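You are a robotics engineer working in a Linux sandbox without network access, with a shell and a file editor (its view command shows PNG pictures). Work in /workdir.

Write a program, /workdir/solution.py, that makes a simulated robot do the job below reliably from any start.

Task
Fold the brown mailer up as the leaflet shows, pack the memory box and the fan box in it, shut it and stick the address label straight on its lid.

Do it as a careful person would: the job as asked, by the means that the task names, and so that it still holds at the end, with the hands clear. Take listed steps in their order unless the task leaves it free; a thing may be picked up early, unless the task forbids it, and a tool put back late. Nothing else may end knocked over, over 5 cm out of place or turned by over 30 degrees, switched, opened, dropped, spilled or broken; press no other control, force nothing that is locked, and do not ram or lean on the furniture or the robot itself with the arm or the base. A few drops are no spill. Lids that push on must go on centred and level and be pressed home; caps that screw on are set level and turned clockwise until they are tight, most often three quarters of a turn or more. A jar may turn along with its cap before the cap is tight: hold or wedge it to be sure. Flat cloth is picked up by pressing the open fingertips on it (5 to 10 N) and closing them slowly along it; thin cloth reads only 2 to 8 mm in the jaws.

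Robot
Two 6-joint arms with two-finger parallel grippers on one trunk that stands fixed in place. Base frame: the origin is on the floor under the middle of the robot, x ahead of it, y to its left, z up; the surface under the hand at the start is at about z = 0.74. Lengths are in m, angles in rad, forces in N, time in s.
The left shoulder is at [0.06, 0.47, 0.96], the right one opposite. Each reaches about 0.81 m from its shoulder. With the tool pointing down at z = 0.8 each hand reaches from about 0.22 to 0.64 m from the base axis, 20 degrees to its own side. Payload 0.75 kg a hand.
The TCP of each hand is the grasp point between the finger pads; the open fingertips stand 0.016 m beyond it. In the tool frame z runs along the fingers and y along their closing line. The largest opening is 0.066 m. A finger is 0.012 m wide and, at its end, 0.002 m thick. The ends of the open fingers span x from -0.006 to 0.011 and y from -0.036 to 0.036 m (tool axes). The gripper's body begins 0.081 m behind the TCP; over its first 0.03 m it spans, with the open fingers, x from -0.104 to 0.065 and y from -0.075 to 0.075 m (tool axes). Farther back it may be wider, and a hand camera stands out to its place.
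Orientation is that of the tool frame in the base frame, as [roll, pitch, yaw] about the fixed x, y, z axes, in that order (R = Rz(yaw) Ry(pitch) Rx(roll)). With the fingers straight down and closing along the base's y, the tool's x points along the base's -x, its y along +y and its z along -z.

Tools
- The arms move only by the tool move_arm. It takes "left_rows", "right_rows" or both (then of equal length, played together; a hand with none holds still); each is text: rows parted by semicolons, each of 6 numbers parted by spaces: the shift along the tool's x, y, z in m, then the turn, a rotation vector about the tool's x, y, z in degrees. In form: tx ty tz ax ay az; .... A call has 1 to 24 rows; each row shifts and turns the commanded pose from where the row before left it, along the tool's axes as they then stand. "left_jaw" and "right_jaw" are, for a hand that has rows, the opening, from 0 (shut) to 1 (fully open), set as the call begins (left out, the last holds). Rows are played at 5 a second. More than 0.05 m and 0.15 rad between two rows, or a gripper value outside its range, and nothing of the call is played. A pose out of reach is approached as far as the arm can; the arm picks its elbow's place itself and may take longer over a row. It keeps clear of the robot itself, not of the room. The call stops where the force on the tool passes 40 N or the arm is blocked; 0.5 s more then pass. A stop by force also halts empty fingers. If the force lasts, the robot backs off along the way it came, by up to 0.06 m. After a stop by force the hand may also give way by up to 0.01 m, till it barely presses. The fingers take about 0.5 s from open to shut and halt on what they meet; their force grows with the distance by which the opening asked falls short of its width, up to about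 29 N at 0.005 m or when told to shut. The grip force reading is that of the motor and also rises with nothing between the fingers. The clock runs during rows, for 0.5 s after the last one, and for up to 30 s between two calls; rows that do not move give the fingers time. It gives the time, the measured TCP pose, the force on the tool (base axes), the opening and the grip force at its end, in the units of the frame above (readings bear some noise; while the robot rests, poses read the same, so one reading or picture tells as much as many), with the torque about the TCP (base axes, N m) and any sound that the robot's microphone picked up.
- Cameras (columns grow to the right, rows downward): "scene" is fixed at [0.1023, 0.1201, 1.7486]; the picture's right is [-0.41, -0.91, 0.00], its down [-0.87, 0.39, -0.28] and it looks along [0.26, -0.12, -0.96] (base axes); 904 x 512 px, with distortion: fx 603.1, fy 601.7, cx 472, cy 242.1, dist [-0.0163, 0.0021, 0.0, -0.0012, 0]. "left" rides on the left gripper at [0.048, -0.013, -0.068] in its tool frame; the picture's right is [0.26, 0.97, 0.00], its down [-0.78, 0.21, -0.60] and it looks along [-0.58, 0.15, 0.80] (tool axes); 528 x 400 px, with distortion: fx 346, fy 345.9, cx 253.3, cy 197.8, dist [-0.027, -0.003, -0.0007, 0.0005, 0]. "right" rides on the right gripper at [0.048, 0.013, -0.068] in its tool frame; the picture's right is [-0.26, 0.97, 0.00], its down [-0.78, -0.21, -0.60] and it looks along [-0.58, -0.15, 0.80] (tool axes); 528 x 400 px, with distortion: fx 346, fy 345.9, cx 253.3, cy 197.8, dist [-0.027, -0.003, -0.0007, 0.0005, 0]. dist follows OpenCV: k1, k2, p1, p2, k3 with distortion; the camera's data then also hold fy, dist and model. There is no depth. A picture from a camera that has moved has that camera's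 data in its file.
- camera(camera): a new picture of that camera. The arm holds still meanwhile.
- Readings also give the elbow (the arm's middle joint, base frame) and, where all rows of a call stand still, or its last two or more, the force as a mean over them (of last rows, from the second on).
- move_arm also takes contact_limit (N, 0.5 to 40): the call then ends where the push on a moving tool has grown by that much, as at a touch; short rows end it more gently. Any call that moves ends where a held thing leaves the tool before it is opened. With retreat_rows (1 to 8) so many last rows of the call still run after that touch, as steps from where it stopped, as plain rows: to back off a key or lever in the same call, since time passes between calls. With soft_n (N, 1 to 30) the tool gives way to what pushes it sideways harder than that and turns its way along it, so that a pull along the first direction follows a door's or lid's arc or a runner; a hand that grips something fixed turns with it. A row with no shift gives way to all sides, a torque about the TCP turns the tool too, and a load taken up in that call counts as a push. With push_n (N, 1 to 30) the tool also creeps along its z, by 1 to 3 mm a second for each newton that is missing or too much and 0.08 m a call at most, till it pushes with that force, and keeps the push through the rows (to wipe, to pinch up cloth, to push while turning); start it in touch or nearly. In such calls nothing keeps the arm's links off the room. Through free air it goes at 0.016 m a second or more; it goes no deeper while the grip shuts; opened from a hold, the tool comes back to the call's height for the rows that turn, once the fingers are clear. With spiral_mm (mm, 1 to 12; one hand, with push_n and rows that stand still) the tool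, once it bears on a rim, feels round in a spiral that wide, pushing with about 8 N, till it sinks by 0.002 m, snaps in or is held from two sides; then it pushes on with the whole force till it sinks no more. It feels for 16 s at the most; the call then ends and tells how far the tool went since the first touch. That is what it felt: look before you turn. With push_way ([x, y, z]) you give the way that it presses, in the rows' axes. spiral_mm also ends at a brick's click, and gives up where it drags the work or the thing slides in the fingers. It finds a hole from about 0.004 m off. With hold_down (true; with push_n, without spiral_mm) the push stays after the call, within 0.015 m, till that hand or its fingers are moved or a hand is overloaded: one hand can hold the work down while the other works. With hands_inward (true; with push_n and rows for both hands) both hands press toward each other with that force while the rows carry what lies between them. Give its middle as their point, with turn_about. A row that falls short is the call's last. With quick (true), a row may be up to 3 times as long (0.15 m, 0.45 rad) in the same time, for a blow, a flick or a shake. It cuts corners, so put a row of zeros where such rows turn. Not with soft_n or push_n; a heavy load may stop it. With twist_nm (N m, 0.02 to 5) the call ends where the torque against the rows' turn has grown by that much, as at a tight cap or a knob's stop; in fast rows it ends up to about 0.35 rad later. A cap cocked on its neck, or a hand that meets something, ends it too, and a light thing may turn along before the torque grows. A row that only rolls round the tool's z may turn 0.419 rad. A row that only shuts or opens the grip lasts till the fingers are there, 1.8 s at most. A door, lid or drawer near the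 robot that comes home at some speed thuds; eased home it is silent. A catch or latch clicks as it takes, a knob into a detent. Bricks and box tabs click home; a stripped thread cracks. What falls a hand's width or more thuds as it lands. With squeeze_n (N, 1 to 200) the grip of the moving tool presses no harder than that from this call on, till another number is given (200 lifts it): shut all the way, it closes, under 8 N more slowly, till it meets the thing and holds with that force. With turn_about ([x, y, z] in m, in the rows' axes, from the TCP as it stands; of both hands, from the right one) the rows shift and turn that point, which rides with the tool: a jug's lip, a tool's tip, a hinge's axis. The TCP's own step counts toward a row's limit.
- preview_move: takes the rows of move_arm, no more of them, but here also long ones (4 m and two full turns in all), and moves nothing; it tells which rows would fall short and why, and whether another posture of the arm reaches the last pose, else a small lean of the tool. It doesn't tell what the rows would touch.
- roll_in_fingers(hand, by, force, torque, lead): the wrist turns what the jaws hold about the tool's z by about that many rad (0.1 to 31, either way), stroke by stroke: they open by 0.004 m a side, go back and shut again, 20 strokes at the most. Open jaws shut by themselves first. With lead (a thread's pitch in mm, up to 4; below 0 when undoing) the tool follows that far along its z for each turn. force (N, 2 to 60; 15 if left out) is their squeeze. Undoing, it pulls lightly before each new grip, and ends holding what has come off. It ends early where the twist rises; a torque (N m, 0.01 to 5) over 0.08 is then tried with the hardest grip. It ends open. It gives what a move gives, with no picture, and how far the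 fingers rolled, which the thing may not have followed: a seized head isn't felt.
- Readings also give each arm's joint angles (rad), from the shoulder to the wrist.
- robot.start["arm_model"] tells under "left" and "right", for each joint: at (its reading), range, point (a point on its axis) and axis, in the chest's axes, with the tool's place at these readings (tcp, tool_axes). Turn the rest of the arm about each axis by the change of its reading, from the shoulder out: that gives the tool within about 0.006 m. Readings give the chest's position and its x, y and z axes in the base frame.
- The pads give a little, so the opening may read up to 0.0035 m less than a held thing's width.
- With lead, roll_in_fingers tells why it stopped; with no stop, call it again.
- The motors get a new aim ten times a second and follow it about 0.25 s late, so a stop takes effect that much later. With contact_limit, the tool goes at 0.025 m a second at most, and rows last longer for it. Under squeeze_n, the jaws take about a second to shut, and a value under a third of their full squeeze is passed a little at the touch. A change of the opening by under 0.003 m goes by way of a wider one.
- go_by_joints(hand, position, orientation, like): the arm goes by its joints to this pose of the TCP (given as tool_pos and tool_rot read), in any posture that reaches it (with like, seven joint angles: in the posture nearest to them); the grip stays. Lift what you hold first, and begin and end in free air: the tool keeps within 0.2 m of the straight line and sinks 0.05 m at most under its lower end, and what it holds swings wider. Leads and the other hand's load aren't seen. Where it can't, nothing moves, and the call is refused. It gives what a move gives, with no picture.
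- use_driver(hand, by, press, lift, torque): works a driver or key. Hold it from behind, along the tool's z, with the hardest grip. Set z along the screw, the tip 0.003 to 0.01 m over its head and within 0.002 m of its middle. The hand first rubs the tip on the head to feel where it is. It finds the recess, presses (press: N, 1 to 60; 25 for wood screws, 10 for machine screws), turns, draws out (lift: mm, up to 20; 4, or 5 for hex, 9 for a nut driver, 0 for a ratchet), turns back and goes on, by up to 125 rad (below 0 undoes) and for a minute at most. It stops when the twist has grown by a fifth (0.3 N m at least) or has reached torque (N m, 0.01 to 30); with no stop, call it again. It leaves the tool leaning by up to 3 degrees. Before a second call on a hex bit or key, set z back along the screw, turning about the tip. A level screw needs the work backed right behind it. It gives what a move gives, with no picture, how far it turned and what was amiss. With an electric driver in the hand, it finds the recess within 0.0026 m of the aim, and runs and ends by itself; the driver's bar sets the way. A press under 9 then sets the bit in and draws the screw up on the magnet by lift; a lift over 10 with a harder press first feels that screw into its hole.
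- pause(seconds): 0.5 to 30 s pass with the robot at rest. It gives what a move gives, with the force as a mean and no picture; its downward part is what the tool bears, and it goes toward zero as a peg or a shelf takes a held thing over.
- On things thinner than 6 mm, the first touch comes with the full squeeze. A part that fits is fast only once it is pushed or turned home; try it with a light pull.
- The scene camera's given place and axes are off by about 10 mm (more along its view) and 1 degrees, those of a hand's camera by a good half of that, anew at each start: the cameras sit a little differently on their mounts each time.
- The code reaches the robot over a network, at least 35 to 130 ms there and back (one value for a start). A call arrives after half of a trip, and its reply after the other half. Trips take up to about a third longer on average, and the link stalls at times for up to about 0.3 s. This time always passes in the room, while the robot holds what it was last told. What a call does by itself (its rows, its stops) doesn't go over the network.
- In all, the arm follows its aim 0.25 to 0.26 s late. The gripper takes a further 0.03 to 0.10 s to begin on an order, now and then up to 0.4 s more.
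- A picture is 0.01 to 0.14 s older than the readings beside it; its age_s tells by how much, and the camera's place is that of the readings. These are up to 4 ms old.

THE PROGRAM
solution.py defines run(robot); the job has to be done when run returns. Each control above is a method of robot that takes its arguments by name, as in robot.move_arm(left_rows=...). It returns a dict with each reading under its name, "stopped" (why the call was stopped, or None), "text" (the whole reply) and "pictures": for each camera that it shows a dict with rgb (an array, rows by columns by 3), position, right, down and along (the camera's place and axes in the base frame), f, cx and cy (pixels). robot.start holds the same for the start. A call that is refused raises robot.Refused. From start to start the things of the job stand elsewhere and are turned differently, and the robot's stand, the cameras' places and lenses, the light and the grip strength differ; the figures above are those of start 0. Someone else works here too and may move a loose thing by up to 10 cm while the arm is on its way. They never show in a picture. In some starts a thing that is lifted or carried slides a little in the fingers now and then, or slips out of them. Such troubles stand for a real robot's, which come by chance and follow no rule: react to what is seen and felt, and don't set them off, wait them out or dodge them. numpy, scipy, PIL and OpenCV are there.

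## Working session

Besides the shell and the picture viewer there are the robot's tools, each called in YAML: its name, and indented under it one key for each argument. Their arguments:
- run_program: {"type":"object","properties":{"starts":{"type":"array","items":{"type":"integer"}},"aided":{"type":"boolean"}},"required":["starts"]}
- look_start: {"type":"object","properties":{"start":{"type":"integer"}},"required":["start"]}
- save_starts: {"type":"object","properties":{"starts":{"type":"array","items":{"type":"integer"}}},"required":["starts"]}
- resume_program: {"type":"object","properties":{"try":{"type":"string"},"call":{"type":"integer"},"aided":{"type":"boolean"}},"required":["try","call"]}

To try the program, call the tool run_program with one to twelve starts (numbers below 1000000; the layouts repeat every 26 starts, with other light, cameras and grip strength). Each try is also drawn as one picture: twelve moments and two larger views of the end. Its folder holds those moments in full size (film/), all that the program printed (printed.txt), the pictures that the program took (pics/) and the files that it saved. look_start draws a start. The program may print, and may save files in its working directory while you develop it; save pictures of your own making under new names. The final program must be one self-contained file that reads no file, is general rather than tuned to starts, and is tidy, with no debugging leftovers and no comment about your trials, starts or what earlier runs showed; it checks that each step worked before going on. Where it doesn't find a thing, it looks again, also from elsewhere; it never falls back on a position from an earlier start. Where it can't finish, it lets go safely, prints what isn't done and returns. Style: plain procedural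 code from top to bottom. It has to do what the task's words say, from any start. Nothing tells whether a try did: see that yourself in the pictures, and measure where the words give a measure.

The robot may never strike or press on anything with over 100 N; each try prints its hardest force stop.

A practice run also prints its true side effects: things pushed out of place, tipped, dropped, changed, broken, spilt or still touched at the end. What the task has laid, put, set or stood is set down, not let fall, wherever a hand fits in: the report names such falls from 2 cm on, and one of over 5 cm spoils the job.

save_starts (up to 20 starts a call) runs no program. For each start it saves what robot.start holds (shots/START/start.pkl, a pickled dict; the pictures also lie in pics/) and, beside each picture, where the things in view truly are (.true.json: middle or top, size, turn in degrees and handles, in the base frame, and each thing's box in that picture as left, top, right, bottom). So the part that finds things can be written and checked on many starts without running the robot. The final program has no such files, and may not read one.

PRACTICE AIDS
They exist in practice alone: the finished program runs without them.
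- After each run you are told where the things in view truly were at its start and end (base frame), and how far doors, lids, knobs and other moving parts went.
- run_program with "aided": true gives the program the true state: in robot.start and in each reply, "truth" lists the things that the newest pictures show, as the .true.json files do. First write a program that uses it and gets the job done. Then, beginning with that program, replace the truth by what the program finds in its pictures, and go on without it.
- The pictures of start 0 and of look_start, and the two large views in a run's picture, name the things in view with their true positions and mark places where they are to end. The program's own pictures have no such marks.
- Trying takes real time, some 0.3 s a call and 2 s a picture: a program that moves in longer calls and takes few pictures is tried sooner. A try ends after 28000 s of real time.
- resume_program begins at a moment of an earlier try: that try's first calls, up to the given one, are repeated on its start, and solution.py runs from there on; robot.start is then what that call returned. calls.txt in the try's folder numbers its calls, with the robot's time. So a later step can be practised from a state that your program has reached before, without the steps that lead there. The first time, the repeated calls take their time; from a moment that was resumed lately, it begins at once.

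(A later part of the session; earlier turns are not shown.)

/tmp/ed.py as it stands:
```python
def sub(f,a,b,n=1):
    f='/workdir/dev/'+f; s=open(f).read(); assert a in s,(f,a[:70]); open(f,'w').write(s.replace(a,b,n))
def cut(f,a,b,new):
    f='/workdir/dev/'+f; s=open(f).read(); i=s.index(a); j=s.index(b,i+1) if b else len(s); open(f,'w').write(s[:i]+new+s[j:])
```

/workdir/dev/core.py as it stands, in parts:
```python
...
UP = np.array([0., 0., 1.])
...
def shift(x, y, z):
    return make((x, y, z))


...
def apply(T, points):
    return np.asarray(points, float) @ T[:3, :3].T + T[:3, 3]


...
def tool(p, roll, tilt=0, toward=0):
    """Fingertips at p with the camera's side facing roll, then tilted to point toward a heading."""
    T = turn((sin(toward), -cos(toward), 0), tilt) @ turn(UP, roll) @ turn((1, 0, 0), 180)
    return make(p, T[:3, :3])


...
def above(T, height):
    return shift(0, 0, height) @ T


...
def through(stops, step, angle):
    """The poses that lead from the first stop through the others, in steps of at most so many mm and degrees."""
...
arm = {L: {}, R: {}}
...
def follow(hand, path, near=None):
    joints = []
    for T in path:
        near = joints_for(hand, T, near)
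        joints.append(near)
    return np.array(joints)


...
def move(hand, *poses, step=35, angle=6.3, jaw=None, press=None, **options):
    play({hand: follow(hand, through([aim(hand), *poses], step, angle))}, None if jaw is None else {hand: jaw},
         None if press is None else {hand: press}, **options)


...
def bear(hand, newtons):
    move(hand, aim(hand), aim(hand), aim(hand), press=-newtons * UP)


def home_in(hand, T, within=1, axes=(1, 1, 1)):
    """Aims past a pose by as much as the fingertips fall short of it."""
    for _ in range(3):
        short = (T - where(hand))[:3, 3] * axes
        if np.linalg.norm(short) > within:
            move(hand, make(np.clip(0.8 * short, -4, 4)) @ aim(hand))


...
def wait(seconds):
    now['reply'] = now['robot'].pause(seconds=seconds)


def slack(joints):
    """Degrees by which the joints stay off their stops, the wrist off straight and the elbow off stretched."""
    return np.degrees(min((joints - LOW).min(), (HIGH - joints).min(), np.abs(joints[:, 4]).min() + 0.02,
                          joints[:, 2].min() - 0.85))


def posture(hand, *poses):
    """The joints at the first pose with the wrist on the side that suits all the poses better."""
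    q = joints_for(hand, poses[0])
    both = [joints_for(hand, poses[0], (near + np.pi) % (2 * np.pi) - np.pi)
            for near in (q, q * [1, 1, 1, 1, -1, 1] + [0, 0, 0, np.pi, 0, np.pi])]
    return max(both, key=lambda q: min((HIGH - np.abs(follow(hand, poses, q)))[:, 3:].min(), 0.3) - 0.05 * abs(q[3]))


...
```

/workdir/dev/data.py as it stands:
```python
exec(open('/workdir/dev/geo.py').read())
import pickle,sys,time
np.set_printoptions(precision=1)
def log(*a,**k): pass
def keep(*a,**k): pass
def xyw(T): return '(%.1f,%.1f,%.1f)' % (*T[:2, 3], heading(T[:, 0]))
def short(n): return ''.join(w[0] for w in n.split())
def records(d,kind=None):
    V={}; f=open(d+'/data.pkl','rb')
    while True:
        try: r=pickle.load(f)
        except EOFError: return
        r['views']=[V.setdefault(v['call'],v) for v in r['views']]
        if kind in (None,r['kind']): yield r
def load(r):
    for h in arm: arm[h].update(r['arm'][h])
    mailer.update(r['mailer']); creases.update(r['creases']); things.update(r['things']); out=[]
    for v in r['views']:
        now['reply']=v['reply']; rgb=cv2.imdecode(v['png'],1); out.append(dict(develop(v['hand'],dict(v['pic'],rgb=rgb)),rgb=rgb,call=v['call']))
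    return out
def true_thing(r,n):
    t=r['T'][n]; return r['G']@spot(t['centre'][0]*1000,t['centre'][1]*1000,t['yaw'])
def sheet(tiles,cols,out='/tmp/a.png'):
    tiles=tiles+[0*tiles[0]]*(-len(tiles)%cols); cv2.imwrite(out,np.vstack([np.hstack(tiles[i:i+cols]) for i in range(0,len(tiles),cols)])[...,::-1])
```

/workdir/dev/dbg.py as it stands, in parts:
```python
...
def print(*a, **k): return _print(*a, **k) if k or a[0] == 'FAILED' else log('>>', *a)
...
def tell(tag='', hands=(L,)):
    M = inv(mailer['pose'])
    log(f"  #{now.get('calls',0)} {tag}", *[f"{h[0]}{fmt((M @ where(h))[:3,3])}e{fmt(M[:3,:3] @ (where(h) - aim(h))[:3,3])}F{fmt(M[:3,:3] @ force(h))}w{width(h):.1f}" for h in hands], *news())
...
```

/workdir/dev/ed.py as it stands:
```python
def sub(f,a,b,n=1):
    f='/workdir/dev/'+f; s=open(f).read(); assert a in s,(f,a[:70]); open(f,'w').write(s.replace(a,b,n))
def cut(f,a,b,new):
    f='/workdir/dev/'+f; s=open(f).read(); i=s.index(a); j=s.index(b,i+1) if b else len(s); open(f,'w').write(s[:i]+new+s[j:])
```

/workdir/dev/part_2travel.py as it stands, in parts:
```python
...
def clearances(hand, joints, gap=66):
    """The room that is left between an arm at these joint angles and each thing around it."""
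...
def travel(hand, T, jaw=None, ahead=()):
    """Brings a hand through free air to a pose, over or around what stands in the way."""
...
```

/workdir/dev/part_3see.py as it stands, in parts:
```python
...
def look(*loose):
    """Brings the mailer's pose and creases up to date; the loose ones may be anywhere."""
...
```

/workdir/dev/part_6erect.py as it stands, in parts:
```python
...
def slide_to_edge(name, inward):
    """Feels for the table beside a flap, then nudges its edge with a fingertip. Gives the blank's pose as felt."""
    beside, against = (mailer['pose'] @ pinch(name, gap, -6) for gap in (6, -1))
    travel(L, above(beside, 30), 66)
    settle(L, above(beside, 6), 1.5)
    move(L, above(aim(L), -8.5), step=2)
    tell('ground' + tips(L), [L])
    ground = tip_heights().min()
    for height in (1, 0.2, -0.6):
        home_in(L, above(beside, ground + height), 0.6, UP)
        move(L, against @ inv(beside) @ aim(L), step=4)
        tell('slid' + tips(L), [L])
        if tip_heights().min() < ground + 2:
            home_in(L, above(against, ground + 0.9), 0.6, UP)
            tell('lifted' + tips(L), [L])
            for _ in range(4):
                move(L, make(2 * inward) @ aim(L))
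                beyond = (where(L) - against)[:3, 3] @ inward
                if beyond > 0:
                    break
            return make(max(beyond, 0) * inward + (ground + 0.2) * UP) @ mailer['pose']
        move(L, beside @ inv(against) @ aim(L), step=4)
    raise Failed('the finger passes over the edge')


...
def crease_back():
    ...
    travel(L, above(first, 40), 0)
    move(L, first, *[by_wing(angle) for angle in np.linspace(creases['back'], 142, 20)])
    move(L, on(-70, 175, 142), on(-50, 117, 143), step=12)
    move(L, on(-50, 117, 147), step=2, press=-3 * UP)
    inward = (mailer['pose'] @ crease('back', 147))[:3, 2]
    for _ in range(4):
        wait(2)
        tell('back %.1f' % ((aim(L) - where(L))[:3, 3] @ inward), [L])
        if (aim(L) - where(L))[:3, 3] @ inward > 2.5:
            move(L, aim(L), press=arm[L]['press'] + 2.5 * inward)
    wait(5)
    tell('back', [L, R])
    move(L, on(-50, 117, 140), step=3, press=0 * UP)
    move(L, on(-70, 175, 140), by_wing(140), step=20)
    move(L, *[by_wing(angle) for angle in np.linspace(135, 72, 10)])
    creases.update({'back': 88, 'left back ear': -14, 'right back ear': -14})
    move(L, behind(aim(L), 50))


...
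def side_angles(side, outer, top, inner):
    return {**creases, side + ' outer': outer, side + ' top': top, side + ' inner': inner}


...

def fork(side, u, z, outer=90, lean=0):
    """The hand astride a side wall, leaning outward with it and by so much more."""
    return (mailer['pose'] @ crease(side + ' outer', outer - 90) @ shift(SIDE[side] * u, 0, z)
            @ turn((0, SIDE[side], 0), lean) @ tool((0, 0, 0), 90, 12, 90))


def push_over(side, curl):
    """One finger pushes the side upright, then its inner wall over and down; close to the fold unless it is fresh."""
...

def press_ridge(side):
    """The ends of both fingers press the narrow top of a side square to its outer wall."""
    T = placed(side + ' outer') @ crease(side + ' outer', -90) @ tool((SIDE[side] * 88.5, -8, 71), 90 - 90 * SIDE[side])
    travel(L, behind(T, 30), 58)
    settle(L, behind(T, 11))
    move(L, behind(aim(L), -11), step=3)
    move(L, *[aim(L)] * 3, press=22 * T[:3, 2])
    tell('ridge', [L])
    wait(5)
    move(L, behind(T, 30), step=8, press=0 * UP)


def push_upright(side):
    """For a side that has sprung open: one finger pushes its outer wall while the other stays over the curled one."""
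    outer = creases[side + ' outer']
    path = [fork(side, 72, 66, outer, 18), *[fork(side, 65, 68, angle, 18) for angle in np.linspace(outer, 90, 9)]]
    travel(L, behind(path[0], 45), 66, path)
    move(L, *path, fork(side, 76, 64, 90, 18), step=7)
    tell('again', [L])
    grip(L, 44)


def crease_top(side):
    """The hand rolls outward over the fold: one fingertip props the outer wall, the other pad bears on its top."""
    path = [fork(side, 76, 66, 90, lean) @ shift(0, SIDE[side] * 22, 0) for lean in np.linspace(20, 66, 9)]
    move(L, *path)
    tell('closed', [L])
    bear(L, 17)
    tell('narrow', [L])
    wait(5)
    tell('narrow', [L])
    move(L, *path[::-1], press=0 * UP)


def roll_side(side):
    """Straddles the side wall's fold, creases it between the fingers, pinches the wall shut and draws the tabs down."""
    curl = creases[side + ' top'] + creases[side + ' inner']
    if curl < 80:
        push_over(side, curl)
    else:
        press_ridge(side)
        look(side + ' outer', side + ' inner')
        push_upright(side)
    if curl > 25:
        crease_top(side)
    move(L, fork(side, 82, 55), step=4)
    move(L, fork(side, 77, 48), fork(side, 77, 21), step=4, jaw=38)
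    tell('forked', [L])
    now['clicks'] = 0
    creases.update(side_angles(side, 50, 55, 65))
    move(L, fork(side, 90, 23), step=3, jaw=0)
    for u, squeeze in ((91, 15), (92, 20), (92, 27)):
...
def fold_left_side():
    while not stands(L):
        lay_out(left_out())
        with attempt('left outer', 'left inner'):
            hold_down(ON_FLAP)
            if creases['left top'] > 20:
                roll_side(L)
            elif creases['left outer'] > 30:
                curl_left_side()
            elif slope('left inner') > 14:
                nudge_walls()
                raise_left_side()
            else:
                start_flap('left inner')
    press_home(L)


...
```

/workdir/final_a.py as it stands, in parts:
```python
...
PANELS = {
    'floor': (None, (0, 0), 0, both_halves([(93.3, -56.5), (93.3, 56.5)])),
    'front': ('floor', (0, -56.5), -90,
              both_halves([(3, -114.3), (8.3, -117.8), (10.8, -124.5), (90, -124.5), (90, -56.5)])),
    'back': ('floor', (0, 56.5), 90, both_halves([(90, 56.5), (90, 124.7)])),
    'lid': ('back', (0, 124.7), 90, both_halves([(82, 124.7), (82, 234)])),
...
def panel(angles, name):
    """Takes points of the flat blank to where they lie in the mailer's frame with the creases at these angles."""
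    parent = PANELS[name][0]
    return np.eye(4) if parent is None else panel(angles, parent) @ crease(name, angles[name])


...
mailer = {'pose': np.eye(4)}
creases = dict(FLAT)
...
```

```bash
cd /workdir/dev && cat > _e.py <<'E'
from ed import *
sub('part_6erect.py', """    for _ in range(4):
        wait(2)
""", """    for _ in range(3):
        wait(3)
""")
sub('part_6erect.py', "@ inward > 2.5:", "@ inward > 4.5:")
sub('part_6erect.py', """    wait(5)
    tell('back', [L, R])""", """    wait(3)
    tell('back', [L, R])""")
cut('part_6erect.py', 'def crease_top(side):', 'def roll_side(side):', '''def crease_top(side):
    """The hand rolls outward over the fold: one fingertip props the outer wall, the other pad bears on its top."""
    move(L, fork(side, 85, 46, 90, 66), step=3)
    tell('closed', [L])
    bear(L, 17)
    tell('narrow', [L])
    wait(5)
    tell('narrow', [L])
    bear(L, 0)


''')
sub('part_6erect.py', """        press_ridge(side)
        look(side + ' outer', side + ' inner')
        push_upright(side)""", """        push_upright(side)""")
E
python3 _e.py; cd ..; dev/b fold_left_side 078_start213:fold_left_ears; cat dev/m dev/mk.py; dev/m "2 5 9 20 23" F; grep -nE "look|MARK" runs/078_start213/log.txt | sed -n '/fold_left_ears/,/fold_left_side/p' | cut -c1-130
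```

```text
06:57:45
#!/bin/bash
# m "<layouts>" flags
cd /workdir; L=$1; shift; [ "$L" = all ] && L=$(seq 0 25)
for s in $L; do echo $s; done | OMP_NUM_THREADS=1 OPENBLAS_NUM_THREADS=1 xargs -P2 -I{} python3 dev/mock.py {} "$@" | sed 's/mock ok \[\]//; s/ s [0-9]* pics cpu/\//' | cut -c1-420 > /tmp/mock.txt; head -54 /tmp/mock.txt
# mk.py rundir lastmark call : makes state_at<call>.pkl from the look that ended at that call
import sys; sys.path.insert(0,'/workdir/dev')
from data import *
d='/workdir/runs/'+sys.argv[1]; c=int(sys.argv[3]); a,n,m,cr,th,ob=pickle.load(open(d+'/state_%s.pkl'%sys.argv[2],'rb'))
r=[r for r in records(d,'track') if r['calls']==c][0]
n.update(reply=r['views'][-1]['reply'],calls=c,T=r['T'],clock=float([l.split() for l in open(d+'/calls.txt') if l.split()[0]==str(c)][0][1]))
m['pose']=r['found'][1]; cr=dict(r['creases'],**{k:r['found'][2][k] for k in r['loose']})
pickle.dump((r['arm'],n,m,cr,r['things'],ob),open(d+'/state_at%d.pkl'%c,'wb')); print(n['clock'],n.get('holding'),{short(k):round(v) for k,v in cr.items()})
2  347/ 6 {sets: lm550,75,-60 }
5  326/ 11 {drag: 30}
9  350/ 12 {sets: lf340,0,30 , drag: 42}
20  327/ 8 {drag: 90}
23  326/ 9 {drag: 43}
48:MARK fold_left_ears 276 clock 568 cpu 35 pics 42
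52:#299 look 0.85 0.9s moved (0.4,-0.2,0.1) err (-0.7,0.5,0.5)t0 b=82/81 lo=48 li=31 rbe=-14/-1 BAD
56:#314 look 0.81 0.9s moved (-0.6,-0.1,-0.0) err (-1.3,0.4,0.5)t0 lo=51 li=19/18 rbe=-14/-1 BAD
68:#347 look 0.83 1.4s moved (-0.8,-0.3,-0.0) err (-1.6,-0.8,0.5)t0 lo=91 li=65 rbe=-14/-1 BAD
71:MARK fold_left_side 357 clock 740 cpu 40 pics 48runs/078_start213/state_fold_left_ears.pkl clock 568.3 ['276', '568.3', 's']
```

```bash
cd /workdir && cat dev/geo.py | head -30; cat > /tmp/h.py <<'E'
import sys,glob; sys.path.insert(0,'/workdir/dev')
from data import *
for d in sorted(glob.glob('/workdir/runs/07[68]_*/state_fold_left_ears.pkl')):
    a,n,*rest=pickle.load(open(d,'rb'))
    for h in arm: arm[h].update(a[h])
    for x,e in zip((mailer,creases,things,obstacles),rest): x.clear(); x.update(e)
    creases.update(side_angles(L,90,90,30))
    P=through([fork(L,99,64),fork(L,85,46,90,66),fork(L,82,55)],3,6)
    q=follow(L,P,posture(L,P[0]))
    print(d[23:26],xyw(mailer['pose']),'%.0f'%slack(q),np.degrees(q[0,3:]).round(),np.degrees(q[10,3:]).round(),{k:round(v) for k,v in clearances(L,q,44).items() if v<30 and k not in PANELS})
E
python3 /tmp/h.py; python3 dev/mk.py 078_start213 fold_left_ears 314; dev/b fold_left_side 078_start213:at314
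```

```text
import glob
for f in ['/workdir/dev/core.py']+sorted(glob.glob('/workdir/dev/part_*.py')): exec(open(f).read())
np.set_printoptions(precision=0,suppress=True,linewidth=200)
for h in arm: arm[h].update(errors=np.zeros(17),load=np.zeros((0,3)),q=np.array([0,.0,1.4,0,1.4,0]))
def at(x,y,yaw): return shift(x,y,0)@turn(UP,yaw)
def report(tag,poses,hand=L,states=None,gap=66,skip=()):
    for flip in (False,True):
        Q=follow(hand,poses,posture2(hand,poses[0],flip))
        if not allowed(Q) and flip: continue
        print(tag,'flip' if flip else '','OK ' if allowed(Q) else 'BAD',np.degrees(Q.min(0)),np.degrees(Q.max(0)),'minq4 %.0f'%np.degrees(abs(Q[:,4]).min()))
        if allowed(Q): break
    room={}; keep=dict(creases)
    for i,q in enumerate(Q):
        if states: creases.update(states[i])
        for k,v in clearances(hand,[q],gap).items():
            if v<room.get(k,(14,0))[0] and k not in skip: room[k]=(round(float(v)),i)
    creases.update(keep); print('    ',room)
def posture2(hand,T,flip=False):
    q=joints_for(hand,T)
    if (q[4]<0)!=flip: q=q*[1,1,1,1,-1,1]+[0,0,0,np.pi,0,np.pi]
    return joints_for(hand,T,(q+np.pi)%(2*np.pi)-np.pi)
158 (422.1,288.6,-116.2) 10 [ 15.  40. 151.] [ 57.  88. 118.] {'table': 15}
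168 (413.0,290.2,-115.9) 14 [ 17.  37. 146.] [ 58.  85. 113.] {'table': 15}
179 (407.5,282.8,-117.1) 8 [ 13.  37. 152.] [ 54.  84. 117.] {'table': 15}
181 (412.7,253.0,-120.8) 12 [ 12.  36. 148.] [ 55.  84. 115.] {'table': 15}
183 (412.4,261.1,-121.0) 9 [ 15.  37. 152.] [ 56.  85. 121.] {'table': 15}
185 (408.9,287.8,-117.3) 10 [ 19.  35. 150.] [ 59.  84. 118.] {'table': 15}
186 (413.1,288.6,-116.7) 12 [ 15.  34. 148.] [ 55.  83. 115.] {'table': 15}
187 (411.6,263.6,-120.2) 12 [ 16.  37. 148.] [ 57.  85. 116.] {'table': 15}
188 (410.6,258.7,-120.0) 9 [ 15.  37. 152.] [ 56.  80. 119.] {'table': 15}
189 (410.9,289.2,-117.1) 13 [ 14.  37. 147.] [ 55.  86. 115.] {'table': 15}
190 (410.6,290.8,-116.7) 10 [ 20.  37. 150.] [ 60.  85. 117.] {'table': 15}
195 (410.9,289.6,-116.4) 7 [ 13.  35. 152.] [ 54.  83. 119.] {'table': 15}
197 (412.3,291.1,-116.5) 13 [ 21.  35. 147.] [ 61.  84. 114.] {'table': 15}
202 (408.1,259.5,-120.3) 9 [ 14.  35. 152.] [ 56.  83. 118.] {'table': 15}
209 (407.9,260.5,-120.4) 8 [ 15.  36. 152.] [ 57.  84. 120.] {'table': 15}
213 (411.0,260.5,-120.3) 12 [ 16.  37. 148.] [ 57.  84. 116.] {'table': 15}
218 (412.3,288.8,-116.2) 9 [ 16.  37. 151.] [ 57.  86. 118.] {'table': 15}
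219 (411.8,287.9,-116.4) 9 [ 17.  34. 151.] [ 58.  83. 118.] {'table': 15}
220 (413.0,290.6,-116.0) 14 [ 17.  37. 146.] [ 58.  86. 113.] {'table': 15}
221 (409.6,288.9,-117.0) 8 [ 13.  35. 152.] [ 54.  84. 119.] {'table': 15}
223 (409.5,288.7,-116.0) 12 [ 21.  35. 148.] [ 62.  83. 114.] {'table': 15}
228 (411.4,259.0,-119.4) 7 [ 14.  35. 153.] [ 57.  82. 119.] {'table': 15}
231 (407.2,285.5,-116.9) 8 [ 13.  36. 151.] [ 54.  85. 117.] {'table': 15}
660.5 (203, -5, 6) {'f': 85, 'b': 82, 'l': 0, 't': 0, 'lfe': 91, 'lbe': 90, 'lo': 51, 'lt': 30, 'li': 19, 'lw': 0, 'rfe': -7, 'rbe': -14, 'ro': 0, 'rt': 0, 'ri': 0, 'rw': 0}
06:58:21runs/078_start213/state_at314.pkl clock 660.5 ['313', '660.5', 's']
```

resume_program:
  try: "078_start213"
  call: 314
  aided: true

```text
start 213: the program ran to its end; ended at 924 s after 129 calls; force stops 4, the hardest at 40 N; side effects: none; picture: runs/079_start213/film.png
truly, at the start (base frame, m): brown mailer middle [0.384, 0.199, 0.741], turned -90.0 degrees; memory box middle [0.37, -0.095, 0.748], turned 172.0 degrees; brown mailer inside top [0.388, 0.199, 0.743], turned -90.0 degrees; fan box middle [0.366, -0.207, 0.751], turned -177.0 degrees; address label middle [0.323, -0.324, 0.815], turned -87.0 degrees; mailer leaflet middle [0.572, -0.164, 0.873], turned -92.0 degrees; label feeder middle [0.349, -0.323, 0.777], turned -87.0 degrees; brown mailer right inner wall middle [0.384, -0.003, 0.741], turned to 0.0 degrees (shut 90.0, open 0.0); brown mailer right front ear middle [0.295, 0.084, 0.741], turned to -0.0 degrees (shut 90.0, open 0.0); brown mailer right wall top middle [0.384, 0.034, 0.741], turned to 0.0 degrees (shut 90.0, open 0.0); brown mailer front wall middle [0.294, 0.199, 0.741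], turned to 0.0 degrees (shut 90.0, open 0.0); brown mailer right outer wall middle [0.384, 0.071, 0.741], turned to -0.0 degrees (shut 90.0, open 0.0); brown mailer right back ear middle [0.473, 0.084, 0.741], turned to 0.0 degrees (shut 90.0, open 0.0); brown mailer left front ear middle [0.295, 0.314, 0.741], turned to -0.0 degrees (shut 90.0, open 0.0); brown mailer back wall middle [0.475, 0.199, 0.741], turned to -0.0 degrees (shut 90.0, open 0.0); brown mailer left outer wall middle [0.384, 0.326, 0.741], turned to -0.0 degrees (shut 90.0, open 0.0)
truly, at the end (base frame, m): brown mailer middle [0.415, 0.256, 0.741], turned -121.0 degrees; memory box middle [0.37, -0.095, 0.748], turned 172.0 degrees; brown mailer inside top [0.418, 0.254, 0.743], turned -121.0 degrees; fan box middle [0.366, -0.207, 0.751], turned -177.0 degrees; address label middle [0.323, -0.324, 0.815], turned -87.0 degrees; label feeder middle [0.349, -0.323, 0.777], turned -87.0 degrees; brown mailer tuck flap middle [0.5, 0.204, 0.945], turned to 0.2 degrees (shut 90.0, open 0.0); brown mailer right lid wing middle [0.429, 0.122, 0.862], turned to 0.4 degrees (shut 90.0, open 0.0); brown mailer lid middle [0.485, 0.214, 0.862], turned to -0.5 degrees (shut 90.0, open 0.0); brown mailer left lid wing middle [0.54, 0.305, 0.862], turned to -1.1 degrees (shut 90.0, open 0.0); brown mailer right front ear middle [0.301, 0.19, 0.774], turned to -7.6 degrees (shut 90.0, open 0.0); brown mailer right back ear middle [0.41, 0.124, 0.773], turned to -0.9 degrees (shut 90.0, open 0.0); brown mailer front wall middle [0.363, 0.286, 0.775], turned to 84.6 degrees (shut 90.0, open 0.0); brown mailer back wall middle [0.469, 0.223, 0.775], turned to 78.4 degrees (shut 90.0, open 0.0); brown mailer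 left inner wall middle [0.469, 0.347, 0.813], turned to 70.0 degrees (shut 90.0, open 0.0); mailer leaflet middle [0.572, -0.164, 0.873], turned -92.0 degrees
truly, parts that move: brown mailer right inner wall turns from 90 (shut) to 0 (open) degrees: 0 at the start, 0 to 1.3 on the way, 0.1 at the end; brown mailer right front ear turns from 90 (shut) to 0 (open) degrees: -0 at the start, -20.8 to -0 on the way, -7.6 at the end; brown mailer right wall top turns from 90 (shut) to 0 (open) degrees: 0 at the start, -0.6 to 1 on the way, -0.1 at the end; brown mailer front wall turns from 90 (shut) to 0 (open) degrees: 0 at the start, 0 to 145.7 on the way, 84.6 at the end; brown mailer right outer wall turns from 90 (shut) to 0 (open) degrees: -0 at the start, -3.3 to 1.7 on the way, 0 at the end; brown mailer right back ear turns from 90 (shut) to 0 (open) degrees: 0 at the start, -1.4 to 0.5 on the way, -0.9 at the end; brown mailer left front ear turns from 90 (shut) to 0 (open) degrees: -0 at the start, -20.8 to 140 on the way, 82.6 at the end; brown mailer back wall turns from 90 (shut) to 0 (open) degrees: -0 at the start, -0.1 to 140.4 on the way, 78.4 at the end
FAILED fold_left_side
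```

```bash
cd /workdir; cat runs/079*/log.txt | cut -c1-140
```

```text
  #317 upright l(-98,-1,86)e(9,-1,-0)F(-2,3,-4)w43.8 b=81 lfe=90 lo=90 lt=36
  #318 top l(-98,1,68)e(1,1,4)F(0,1,7)w44.2 lo=84 lt=70 li=44
  #319 closed l(-89,1,48)e(-4,1,2)F(3,-3,6)w47.3 lo=80 lt=64 li=48
  #320 narrow l(-88,1,44)e(-3,1,-2)F(2,7,26)w49.3 lbe=92 lo=84 lt=48 li=73
  #321 narrow l(-85,-1,41)e(-0,-1,-5)F(2,6,23)w48.7 lbe=88 lt=54
  #324 forked l(-75,-1,21)e(2,-1,-0)F(-1,1,3)w41.7 lo=88 lt=68 li=82
  #326 pinched l(-89,-1,21)e(1,-1,-2)F(1,-5,1)w8.6 li=112
  #328 drawn l(-90,-1,14)e(1,-1,1)F(-0,0,16)w9.1
  #330 pinched l(-89,-1,23)e(1,-1,-1)F(1,0,-0)w8.4 lt=64 li=116
  #332 drawn l(-90,-1,16)e(2,-1,3)F(2,-4,22)w8.3
  #334 pinched l(-90,-0,24)e(0,-0,-0)F(-2,1,-0)w8.2
  #336 drawn l(-90,1,19)e(2,1,6)F(3,-6,28)w8.4
#344 look 0.84 1.0s moved (0.4,-0.3,0.0) err (-0.9,0.1,-0.5)t0 lo=51 li=54 rbe=-14/-1 BAD
  #347 again l(-77,-0,65)e(-1,-0,1)F(1,-5,2)w65.9 lfe=86 lo=76 lt=38 li=70
  #349 closed l(-92,-0,47)e(-7,-0,1)F(1,-4,7)w51.6 lbe=85 lo=71 lt=24 li=90
  #350 narrow l(-92,-0,48)e(-7,-0,2)F(-3,8,28)w48.8
  #351 narrow l(-92,-0,47)e(-7,-0,1)F(-3,8,28)w48.7
  !! 353 {'stopped': 'stopped in row 4 (left hand): the held thing left the tool; the commanded pose is now the measured one'}
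  !! 355 {'stopped': 'stopped in row 8 (left hand): the force on the tool passed its limit at 40 N (the readings are from after the '}
>> Trying again: stopped in row 8 (left hand): the force on the tool passed its limit at 40 N (the readings are from after the stop); the co
#364 look 0.75 1.5s moved (-0.3,4.7,-1.1) err (-0.9,0.3,0.4)t0 lo=52 li=51/70 rbe=-14/-1 BAD
  #365 held r(206,-5,4)e(1,0,0)F(-5,-1,14)w65.9 lfe=83 lo=82 lt=36 li=70
  #368 again l(-77,-0,64)e(-1,-0,0)F(2,-5,2)w66.2 M(3,-0,-0)t0 lfe=86 lo=74
  #370 closed l(-94,2,50)e(-9,2,4)F(-0,-4,5)w48.3 M(3,-0,-0)t0 lo=66 lt=28 li=86
  #371 narrow l(-92,2,48)e(-7,2,2)F(1,5,30)w49.2 M(3,-0,-0)t0 lbe=92 lo=69
  #372 narrow l(-92,1,48)e(-7,1,2)F(1,4,30)w48.3 M(3,-0,-0)t0
  !! 373 {'stopped': 'stopped in row 3 (left hand): the held thing left the tool; the commanded pose is now the measured one'}
  !! 376 {'stopped': 'stopped in row 8 (left hand): the force on the tool passed its limit at 40 N (the readings are from after the '}
>> Trying again: stopped in row 8 (left hand): the force on the tool passed its limit at 40 N (the readings are from after the stop); the co
#385 look 0.79 1.2s moved (2.4,5.0,-1.2) err (-1.2,0.1,0.2)t0 lo=51 li=50/70 rbe=-14/-1 BAD
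  #386 held r(208,-5,3)e(2,1,-1)F(-6,-2,13)w65.9 lfe=83 lbe=87 lo=82 lt=35 li=70
  #388 again l(-78,0,63)e(-2,0,-1)F(3,-5,1)w66.0 M(3,1,-0)t0 lo=72 lt=38
  #390 closed l(-90,2,50)e(-5,2,4)F(2,-4,7)w44.5 M(3,0,-0)t1 lfe=87 lo=77 lt=31 li=84 ro=-3
  #391 narrow l(-89,1,47)e(-4,1,1)F(1,5,28)w49.4 M(3,0,-0)t0 ro=-0
  #392 narrow l(-88,1,45)e(-3,1,-1)F(0,6,26)w49.0 M(3,0,-0)t0 li=91
  !! 393 {'stopped': 'stopped in row 3 (left hand): the held thing left the tool; the commanded pose is now the measured one'}
  !! 396 {'stopped': 'stopped in row 8 (left hand): the force on the tool passed its limit at 40 N (the readings are from after the '}
>> Trying again: stopped in row 8 (left hand): the force on the tool passed its limit at 40 N (the readings are from after the stop); the co
#405 look 0.86 1.6s moved (2.3,6.2,-1.4) err (-0.9,0.2,-0.3)t0 lo=50 li=50 rbe=-14/-1 BAD
  #406 held r(209,-4,3)e(2,1,-0)F(-3,-1,15)w65.9 M(3,1,0)t0 lfe=83 lo=82 lt=35 li=70
  #408 again l(-76,1,64)e(-0,1,-0)F(2,-5,2)w65.9 M(3,1,0)t0 lfe=86 lo=74
  #410 closed l(-88,2,49)e(-3,2,3)F(3,-4,9)w45.1 M(3,1,0)t0 lo=79 li=80
  #411 narrow l(-87,1,45)e(-2,1,-1)F(3,4,27)w49.1 M(3,1,0)t0 lbe=92 lo=83 lt=28 li=92
  #412 narrow l(-85,1,42)e(-0,1,-4)F(4,4,26)w48.8 M(3,0,0)t0 lbe=88 lt=36
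  !! 415 {'stopped': 'stopped in row 7 (left hand): the force on the tool passed its limit at 40 N (the readings are from after the '}
>> Trying again: stopped in row 7 (left hand): the force on the tool passed its limit at 40 N (the readings are from after the stop); the co
#424 look 0.82 1.5s moved (1.9,3.1,-0.7) err (-0.4,0.0,0.1)t0 lo=50 li=54 rbe=-14/-1 BAD
#442 look 0.84 0.8s moved (0.3,2.5,0.0) err (-0.5,-0.1,-0.0)t0 lt=55/38 li=54/70 rbe=-14/-1 BAD
         ~~~~^^
  File "solution.py", line 1847, in fold_left_side
    with attempt('left outer', 'left inner'):
         ~~~~~~~^^^^^^^^^^^^^^^^^^^^^^^^^^^^
    return next(self.gen)
  File "solution.py", line 971, in attempt
    raise Failed('it did not work in several tries')
<run_path>.Failed: it did not work in several tries
```

```bash
cd /workdir && for r in 075_start168 075_start177 075_start181 074_start168 074_start158 068_start106; do echo == $r; sed -n '/MARK fold_left_ears/,/MARK fold_left_side/p' runs/$r/log.txt | grep -E ' (swung|deep|curled|upright|top|closed|narrow|forked) |!!|look' | cut -c1-130 | sed '/forked/q'; done; grep -A12 "def roll_side" runs/075_start168/solution.py | tail -8;  grep -A22 "def roll_side" runs/075_start168/solution.py | tail -10
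```

```text
== 075_start168
  #281 swung l(-64,-16,110)e(-5,-1,1)F(-4,-5,2)w1.8 lfe=90 lbe=90 lo=90 li=33
#291 look 0.89 0.8s moved (0.5,-0.6,0.2) err (-0.5,0.6,0.2)t0 f=83/82 lo=50 li=29 
  #295 deep l(-116,-39,67)e(-3,-1,1)F(-4,3,-2)w2.4 f=82 lfe=85 lo=71 lt=4 li=14
  #296 curled l(-116,-38,67)e(-1,0,1)F(-2,-5,6)w2.7 lt=52 li=17
#306 look 0.85 1.3s moved (0.4,-1.1,0.2) err (-0.1,-0.5,0.4)t0 lo=48 li=24 
  #309 upright l(-100,-1,86)e(7,-1,0)F(-2,3,-4)w44.3 lfe=90 lbe=90 lo=90 li=28
  #310 top l(-99,1,67)e(1,1,3)F(2,-1,9)w44.0 lo=86 lt=65 li=54
  !! 313 {'stopped': 'stopped in row 2 (left hand): the held thing left the tool; the commanded pose is now the measured one'}
  #314 closed l(-88,1,65)e(-2,1,2)F(0,-3,0)w17.3 lt=61 li=69
  #315 narrow l(-86,5,53)e(0,5,5)F(0,1,5)w19.0 lo=89 li=93
  #317 forked l(-77,5,25)e(0,5,4)F(-0,2,4)w37.9 lt=57
== 075_start177
  #331 swung l(-65,-13,113)e(-5,2,3)F(-4,-3,2)w1.8 M(0,-1,0)t2 lfe=90 lbe=90 lo=90 li=32
#341 look 0.80 0.8s moved (0.5,-1.6,0.5) err (-0.3,0.2,0.2)t0 lo=49 li=31 
  #346 deep l(-118,-37,69)e(-5,1,2)F(-4,4,-1)w2.3 lo=70 lt=8 li=10
  #347 curled l(-117,-36,68)e(-1,2,2)F(-1,-4,6)w2.2 f=84 lt=55 li=13
#357 look 0.81 1.2s moved (0.9,0.1,0.1) err (-0.3,-0.2,0.2)t0 lo=51 li=18 
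  #360 upright l(-100,3,87)e(7,3,1)F(-2,7,-2)w44.1 lfe=90 lbe=90 lo=90 lt=33 li=26
  #361 top l(-99,3,66)e(0,3,2)F(-0,2,6)w44.1 lt=79 li=45
  #363 closed l(-86,-1,64)e(-0,-1,0)F(2,-6,3)w19.8
  #364 narrow l(-87,4,51)e(-1,4,3)F(-2,2,7)w19.7 lt=88 li=65
  #366 forked l(-77,2,22)e(-0,2,1)F(-0,2,4)w37.9
== 075_start181
  #285 swung l(-66,-15,110)e(-6,-0,1)F(-4,-6,3)w1.9 lfe=90 lbe=90 lo=90 li=32
#295 look 0.79 0.9s moved (0.6,1.1,0.2) err (0.0,1.2,-0.1)t0 f=83/83 b=83/82 lo=48 li=32/28 rbe=-14/-1 BAD
  #299 deep l(-117,-38,68)e(-5,0,1)F(-5,3,-1)w2.4 lfe=85 lo=69 lt=10 li=9
  #300 curled l(-117,-37,68)e(-1,1,2)F(-2,-6,7)w2.3 f=82 lt=56 li=13
#310 look 0.83 0.9s moved (-0.2,-0.3,-0.1) err (-0.2,0.9,-0.2)t0 lo=50 li=19/19 rbe=-14/-1 BAD
  #313 upright l(-100,2,86)e(7,2,-0)F(-3,7,-3)w43.9 lfe=89 lo=90 lt=35 li=26
  #314 top l(-98,2,65)e(1,2,1)F(1,-1,7)w44.5 lt=75 li=53
  #317 closed l(-87,3,64)e(-1,3,1)F(0,-5,3)w20.1
  #318 narrow l(-85,4,51)e(1,4,3)F(0,1,6)w19.4 li=78
  #320 forked l(-76,2,20)e(1,2,-1)F(1,0,4)w38.0
== 074_start168
  #326 swung l(-63,-16,110)e(-4,-1,1)F(-3,-6,2)w2.3 f=82 lfe=90 lbe=90 lo=90 li=33
#336 look 0.89 0.8s moved (1.0,-1.4,0.3) err (-0.1,0.4,0.6)t0 f=82/82 lo=48 li=31 
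  #340 deep l(-115,-39,67)e(-2,-1,1)F(-4,5,-5)w2.4 lfe=85 lo=71 lt=6 li=12
  #341 curled l(-115,-38,67)e(0,0,1)F(-1,-5,5)w2.4 lt=52 li=16
#351 look 0.88 0.9s moved (-0.3,0.1,-0.1) err (-1.3,0.2,0.5)t0 lo=50 li=19 
  #355 upright l(-96,-1,86)e(9,-1,-0)F(-1,2,-4)w37.9 lfe=89 lbe=89 lo=88 lt=32 li=30
  #356 top l(-95,0,68)e(1,0,3)F(2,0,8)w38.0 lo=84 lt=64 li=51
  !! 358 {'stopped': 'stopped in row 4 (left hand): the held thing left the tool; the commanded pose is now the measured one'}
  #359 narrow l(-84,2,51)e(1,2,5)F(1,-3,4)w23.6 b=86 lo=88 li=85
  #361 forked l(-76,4,26)e(1,4,5)F(0,0,4)w37.8
== 074_start158
  #340 swung l(-65,-16,111)e(-5,-1,2)F(-4,-5,4)w1.7 f=83 lfe=90 lbe=90 lo=90 li=33
#350 look 0.70 0.9s moved (1.2,-0.4,-0.2) err (0.2,0.1,-0.1)t1 f=82/83 lo=49 li=30 
#356 look 0.73 7.7s moved (1.0,-0.4,-0.1) err (0.0,0.1,-0.1)t1 f=82/83 b=89/88 lo=49 li=29 
  #360 deep l(-118,-37,68)e(-5,1,1)F(-4,3,0)w2.5 lfe=85 lo=69 lt=7 li=12
  #361 curled l(-118,-36,67)e(-2,2,2)F(-2,-5,6)w2.4 lt=57
#371 look 0.76 1.5s moved (0.1,0.6,-0.1) err (0.1,0.7,-0.2)t1 lo=48 li=24 
  #375 upright l(-97,4,87)e(7,4,1)F(-3,6,-2)w37.8 lfe=90 lbe=90 lo=90 li=26
  #376 top l(-94,4,67)e(2,4,3)F(1,2,8)w37.9 lt=75 li=48
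  #378 narrow l(-84,4,49)e(1,4,3)F(-2,3,5)w18.7 lfe=93 lt=72 li=87
  #380 forked l(-76,2,22)e(1,2,1)F(-0,1,4)w37.7 lfe=89 li=83
== 068_start106
  #289 swung l(-64,-15,111)e(-5,0,2)F(-4,-5,3)w1.8 lfe=90 lbe=90 lo=90 li=33
#298 look 0.80 0.9s moved (1.1,-1.0,0.2) err (0.2,-0.2,0.6)t1 lo=46 li=33 
  #302 deep l(-117,-37,68)e(-4,1,2)F(-5,5,-2)w2.2 lo=70 lt=7 li=11
  #303 curled l(-116,-36,68)e(-0,2,3)F(-1,-4,4)w2.4 lt=55
#313 look 0.74 1.7s moved (0.3,-1.2,-0.0) err (-0.0,-0.5,-0.5)t1 lo=50 li=19 
  #316 upright l(-98,2,88)e(7,2,2)F(-2,4,-3)w37.7 lfe=89 lbe=89 lo=89 li=25
  #317 top l(-96,3,69)e(-0,3,4)F(-1,3,6)w38.1 lo=85 lt=72 li=45
  !! 319 {'stopped': 'stopped in row 4 (left hand): the held thing left the tool; the commanded pose is now the measured one'}
  #320 narrow l(-85,5,52)e(0,5,6)F(0,-4,5)w21.1 lo=89 lt=91 li=58
  #322 forked l(-77,4,26)e(0,4,5)F(0,0,4)w38.2
    else:
        press_ridge(side)
        look(side + ' outer', side + ' inner')
        push_upright(side)
    if curl > 25:
        move(L, fork(side, 86, 64, 90, 14), step=4, angle=3)
        home_in(L, aim(L), 1, UP)
        grip(L, 19)
        tell('closed', [L])
        move(L, fork(side, 86, 48, 90, 7), step=2)
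        tell('narrow', [L])
        wait(3)
    else:
        move(L, fork(side, 82, 55), step=4)
    move(L, fork(side, 77, 48), fork(side, 77, 21), step=4, jaw=38)
    tell('forked', [L])
    now['clicks'] = 0
    creases.update(side_angles(side, 50, 55, 65))
```

```bash
cd /workdir/dev && cat > _e.py <<'E'
from ed import *
cut('part_6erect.py', 'def crease_top(side):', 'def roll_side(side):', '')
sub('part_6erect.py', 'def fork(side, u, z', '''def crease_left_top():
    """The fingertips push the side upright and over, until the fingers lie across its narrow top and press it down."""
    def against(*angles):
        tip = apply(panel(side_angles(L, *angles), 'left inner'), (-190, -25, 0))
        return mailer['pose'] @ tool(tip, 180, 59, 0) @ shift(-5.2, 0, 0)

    outer, top, inner = (creases['left ' + name] for name in ('outer', 'top', 'inner'))
    path = [against(angle, top, inner) for angle in np.linspace(outer - 10, 90, 10)]
    travel(L, above(path[0], 60), 0, path)
    move(L, *path, step=12)
    inward = mailer['pose'][:3, 0]
    tell('upright', [L])
    move(L, *[against(*angles) for angles in np.linspace((90, top, inner), (90, 55, 47), 8)], press=2.5 * inward)
    tell('top', [L])
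    move(L, against(90, 100, 2), step=1.5, press=4 * inward - 18 * UP)
    tell('narrow', [L])
    wait(6)
    tell('narrow', [L])
    move(L, against(90, 60, 30), step=2, press=0 * UP)
    move(L, *path[::-1], above(path[0], 40))
    creases.update(side_angles(L, 50, 55, 25))


def fork(side, u, z''')
sub('part_6erect.py', """    if curl < 80:
        push_over(side, curl)
    else:
        push_upright(side)
    if curl > 25:
        crease_top(side)
""", """    if curl > 97:
        press_ridge(side)
        look(side + ' outer', side + ' inner')
    if curl > 65:
        push_upright(side)
    else:
        push_over(side, curl)
""")
sub('part_6erect.py', """            if creases['left top'] > 20:
                roll_side(L)
""", """            if creases['left top'] > 45:
                roll_side(L)
            elif creases['left top'] > 20:
                crease_left_top()
""")
E
python3 _e.py; cd ..; cat > /tmp/h.py <<'E'
import sys,glob; sys.path.insert(0,'/workdir/dev')
from data import *
def against(*angles):
    tip = apply(panel(side_angles(L, *angles), 'left inner'), (-190, -25, 0))
    return mailer['pose'] @ tool(tip, 180, 59, 0) @ shift(-5.2, 0, 0)
for d in sorted(glob.glob('/workdir/runs/07[68]_*/state_fold_left_ears.pkl'))[::2]:
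    a,n,*rest=pickle.load(open(d,'rb'))
    for h in arm: arm[h].update(a[h])
    for x,e in zip((mailer,creases,things,obstacles),rest): x.clear(); x.update(e)
    creases.update(side_angles(L,90,90,30),back=90)
    P=[above(against(38,30,19),60)]+[against(a,30,19) for a in (38,50,70,90)]+[against(90,100,2)]
    q=follow(L,P,posture(L,*P))
    print(d[23:26],xyw(mailer['pose']),'%.0f'%slack(q),np.degrees(q[1,2:]).round(),np.degrees(q[-1,2:]).round(),{k:round(v) for k,v in clearances(L,q,0).items() if v<30})
E
python3 /tmp/h.py
```

```text
158 (422.1,288.6,-116.2) 19 [  79.   41.  100. -143.] [  95.   46.   89. -145.] {'left front ear': 5, 'left back ear': 27, 'left outer': 6, 'left top': 1, 'left inner': 3, 'left wing': 6}
179 (407.5,282.8,-117.1) 22 [  83.   38.   97. -144.] [  98.   44.   86. -146.] {'front': 30, 'left front ear': 5, 'left back ear': 27, 'left outer': 6, 'left top': 1, 'left inner': 3, 'left wing': 6}
183 (412.4,261.1,-121.0) 19 [  77.   41.   98. -141.] [  93.   46.   86. -143.] {'front': 30, 'left front ear': 4, 'left back ear': 28, 'left outer': 6, 'left top': 1, 'left inner': 3, 'left wing': 7}
186 (413.1,288.6,-116.7) 21 [  81.   39.   95. -146.] [  97.   45.   84. -148.] {'front': 29, 'left front ear': 4, 'left back ear': 28, 'left outer': 6, 'left top': 1, 'left inner': 3, 'left wing': 6}
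188 (410.6,258.7,-120.0) 20 [  78.   42.   97. -143.] [  94.   47.   86. -145.] {'left front ear': 5, 'left back ear': 27, 'left outer': 6, 'left top': 1, 'left inner': 3, 'left wing': 7}
190 (410.6,290.8,-116.7) 22 [  82.   44.   97. -144.] [  98.   50.   86. -146.] {'left front ear': 4, 'left back ear': 27, 'left outer': 6, 'left top': 1, 'left inner': 3, 'left wing': 6}
197 (412.3,291.1,-116.5) 22 [  82.   45.   96. -147.] [  98.   51.   85. -149.] {'front': 29, 'left front ear': 4, 'left back ear': 28, 'left outer': 6, 'left top': 1, 'left inner': 3, 'left wing': 6}
209 (407.9,260.5,-120.4) 20 [  79.   41.   96. -141.] [  95.   46.   85. -143.] {'front': 29, 'left front ear': 4, 'left back ear': 27, 'left outer': 6, 'left top': 1, 'left inner': 3, 'left wing': 7}
218 (412.3,288.8,-116.2) 21 [  82.   40.   98. -144.] [  98.   46.   87. -145.] {'front': 29, 'left front ear': 5, 'left back ear': 27, 'left outer': 6, 'left top': 1, 'left inner': 3, 'left wing': 7}
220 (413.0,290.6,-116.0) 21 [  81.   42.   98. -148.] [  97.   47.   87. -150.] {'front': 30, 'left front ear': 5, 'left back ear': 27, 'left outer': 6, 'left top': 1, 'left inner': 3, 'left wing': 7}
223 (409.5,288.7,-116.0) 22 [  84.   45.   95. -147.] [  99.   51.   84. -149.] {'left front ear': 5, 'left back ear': 27, 'left outer': 6, 'left top': 1, 'left inner': 3, 'left wing': 7}
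231 (407.2,285.5,-116.9) 22 [  83.   38.   97. -144.] [  98.   44.   86. -146.] {'front': 28, 'left front ear': 4, 'left back ear': 27, 'left outer': 6, 'left top': 1, 'left inner': 3, 'left wing': 7}
```

```bash
cd /workdir && sed -i 's/(-190, -25, 0)/(-190, -33, 0)/' dev/part_6erect.py && dev/b fold_left_side 078_start213:at314 && dev/m "5 9" F
```

```text
07:14:04
5  336/ 10 {drag: 30}
9  360/ 11 {sets: lf340,0,30 , drag: 42}runs/078_start213/state_at314.pkl clock 660.5 ['313', '660.5', 's']
```

resume_program:
  try: "078_start213"
  call: 314
  aided: true

```text
start 213: the program ran to its end; ended at 838 s after 89 calls; force stops 0; side effects: mailer right inner is still touched; picture: runs/080_start213/film.png
truly, at the start (base frame, m): brown mailer middle [0.384, 0.199, 0.741], turned -90.0 degrees; memory box middle [0.37, -0.095, 0.748], turned 172.0 degrees; brown mailer inside top [0.388, 0.199, 0.743], turned -90.0 degrees; fan box middle [0.366, -0.207, 0.751], turned -177.0 degrees; address label middle [0.323, -0.324, 0.815], turned -87.0 degrees; mailer leaflet middle [0.572, -0.164, 0.873], turned -92.0 degrees; label feeder middle [0.349, -0.323, 0.777], turned -87.0 degrees; brown mailer right inner wall middle [0.384, -0.003, 0.741], turned to 0.0 degrees (shut 90.0, open 0.0); brown mailer right front ear middle [0.295, 0.084, 0.741], turned to -0.0 degrees (shut 90.0, open 0.0); brown mailer right wall top middle [0.384, 0.034, 0.741], turned to 0.0 degrees (shut 90.0, open 0.0); brown mailer front wall middle [0.294, 0.199, 0.741], turned to 0.0 degrees (shut 90.0, open 0.0); brown mailer right outer wall middle [0.384, 0.071, 0.741], turned to -0.0 degrees (shut 90.0, open 0.0); brown mailer right back ear middle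 [0.473, 0.084, 0.741], turned to 0.0 degrees (shut 90.0, open 0.0); brown mailer left front ear middle [0.295, 0.314, 0.741], turned to -0.0 degrees (shut 90.0, open 0.0); brown mailer back wall middle [0.475, 0.199, 0.741], turned to -0.0 degrees (shut 90.0, open 0.0); brown mailer left outer wall middle [0.384, 0.326, 0.741], turned to -0.0 degrees (shut 90.0, open 0.0)
truly, at the end (base frame, m): brown mailer middle [0.411, 0.258, 0.742], turned -120.0 degrees; memory box middle [0.37, -0.095, 0.748], turned 172.0 degrees; brown mailer inside top [0.414, 0.256, 0.743], turned -120.0 degrees; fan box middle [0.366, -0.207, 0.751], turned -177.0 degrees; address label middle [0.323, -0.324, 0.815], turned -87.0 degrees; brown mailer right inner wall middle [0.309, 0.084, 0.741], turned to 0.4 degrees (shut 90.0, open 0.0); brown mailer left wall top middle [0.456, 0.336, 0.81], turned to 83.1 degrees (shut 90.0, open 0.0); brown mailer right wall top middle [0.328, 0.116, 0.741], turned to -0.4 degrees (shut 90.0, open 0.0); brown mailer left inner wall middle [0.454, 0.333, 0.777], turned to 96.3 degrees (shut 90.0, open 0.0); brown mailer left lid wing middle [0.526, 0.315, 0.864], turned to 0.9 degrees (shut 90.0, open 0.0); brown mailer left outer wall middle [0.458, 0.339, 0.776], turned to 89.6 degrees (shut 90.0, open 0.0); brown mailer left front ear middle [0.426, 0.354, 0.777], turned to 89.7 degrees (shut 90.0, open 0.0); brown mailer right outer wall middle [0.346, 0.148, 0.742], turned to -0.0 degrees (shut 90.0, open 0.0); brown mailer left back ear middle [0.487, 0.318, 0.777], turned to 89.7 degrees (shut 90.0, open 0.0); brown mailer right front ear middle [0.298, 0.191, 0.774], turned to -7.7 degrees (shut 90.0, open 0.0); brown mailer right back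 ear middle [0.405, 0.128, 0.774], turned to -1.0 degrees (shut 90.0, open 0.0)
truly, parts that move: brown mailer right inner wall turns from 90 (shut) to 0 (open) degrees: 0 at the start, 0 to 3.2 on the way, 0.4 at the end; brown mailer right front ear turns from 90 (shut) to 0 (open) degrees: -0 at the start, -7.8 to -0 on the way, -7.7 at the end; brown mailer right wall top turns from 90 (shut) to 0 (open) degrees: 0 at the start, -0.5 to 2.3 on the way, -0.4 at the end; brown mailer front wall turns from 90 (shut) to 0 (open) degrees: 0 at the start, 0 to 83.2 on the way, 83.2 at the end; brown mailer right outer wall turns from 90 (shut) to 0 (open) degrees: -0 at the start, -3.5 to 0.8 on the way, -0 at the end; brown mailer right back ear turns from 90 (shut) to 0 (open) degrees: 0 at the start, -1.1 to 0 on the way, -1 at the end; brown mailer left front ear turns from 90 (shut) to 0 (open) degrees: -0 at the start, -0 to 89.9 on the way, 89.7 at the end; brown mailer back wall turns from 90 (shut) to 0 (open) degrees: -0 at the start, -0 to 82.7 on the way, 82.7 at the end
```

```bash
cd /workdir; cat runs/080*/log.txt | cut -c1-140 | head -50
```

```text
  #316 upright l(-73,-33,95)e(-1,-0,-0)F(-6,7,-4)w0.0 b=81 lfe=88 lo=85 lt=35
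  #317 top l(-55,-31,77)e(8,2,2)F(0,-1,5)w0.0 lo=89 lt=55 li=41
  #318 narrow l(-54,-37,63)e(8,-4,-7)F(-1,5,23)w0.0 lo=84 lt=61 li=58
  #319 narrow l(-53,-38,62)e(9,-5,-8)F(1,3,21)w0.0 lt=69 li=50
#327 look 0.85 1.3s moved (0.7,0.0,-0.0) err (-0.7,0.5,0.5)t0 lo=40 li=21 rbe=-14/-1 BAD
  #332 again l(-74,1,65)e(2,1,1)F(3,-5,2)w65.9 lo=80 lt=58 li=42
  #335 forked l(-76,0,20)e(1,0,-1)F(-1,-3,3)w38.3 lo=89 lt=74 li=77
  #337 pinched l(-90,-1,22)e(0,-1,-1)F(1,-5,2)w8.4 lt=68 li=112
  #339 drawn l(-90,-1,12)e(1,-1,-1)F(-1,1,13)w8.6
  #341 pinched l(-89,-1,24)e(1,-1,0)F(1,2,-0)w8.6
  #343 drawn l(-90,-1,17)e(2,-1,4)F(1,-3,24)w8.5
  #345 pinched l(-90,0,23)e(-0,0,-1)F(-0,0,1)w8.1
  #347 drawn l(-90,1,19)e(2,1,6)F(3,-6,26)w8.2
#355 look 0.81 0.8s moved (-1.0,-0.4,-0.0) err (-1.7,0.1,-0.6)t0 lo=52 li=55/67 rbe=-14/-1 BAD
  #362 ridge l(-129,-8,60)e(4,1,-0)F(-15,-7,19)w57.3 lbe=90 lo=52 lt=89 li=23
#370 look 0.87 1.0s moved (0.9,0.2,0.1) err (-0.8,0.3,0.5)t0 lo=52 li=39 rbe=-14/-1 BAD
  #372 again l(-77,1,64)e(-1,1,0)F(1,-5,3)w66.2 lo=75 lt=52 li=53
  #375 forked l(-76,1,21)e(1,1,-0)F(0,0,4)w38.2 lo=88 lt=69 li=82
  #377 pinched l(-89,1,22)e(1,1,-1)F(2,-5,1)w8.7 li=111
  #379 drawn l(-90,0,12)e(1,0,-1)F(1,4,15)w8.6
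  #381 pinched l(-90,-3,21)e(0,-3,-3)F(0,-2,-0)w8.6 M(1,-0,-1)t2 ro=-4 ri=3
  #383 drawn l(-90,-5,8)e(2,-5,-5)F(-0,2,10)w8.2 li=108 ro=-0
  #385 pinched l(-91,-0,23)e(-1,-0,-1)F(-1,-1,-0)w8.3
  #387 drawn l(-91,1,19)e(1,1,6)F(3,-4,27)w8.5 lt=74
#395 look 0.84 1.1s moved (-0.4,-2.4,0.3) err (-0.4,-1.6,-0.2)t0 lo=89 li=65/105 rbe=-14/-1 BAD
  !! 400 {'heard': 'click, click'}
  #400 ridge l(-89,-8,71)e(-0,1,1)F(1,2,23)w57.5 f=83 lt=80 li=99
MARK fold_left_side 403 clock 838 cpu 6 pics 50
```

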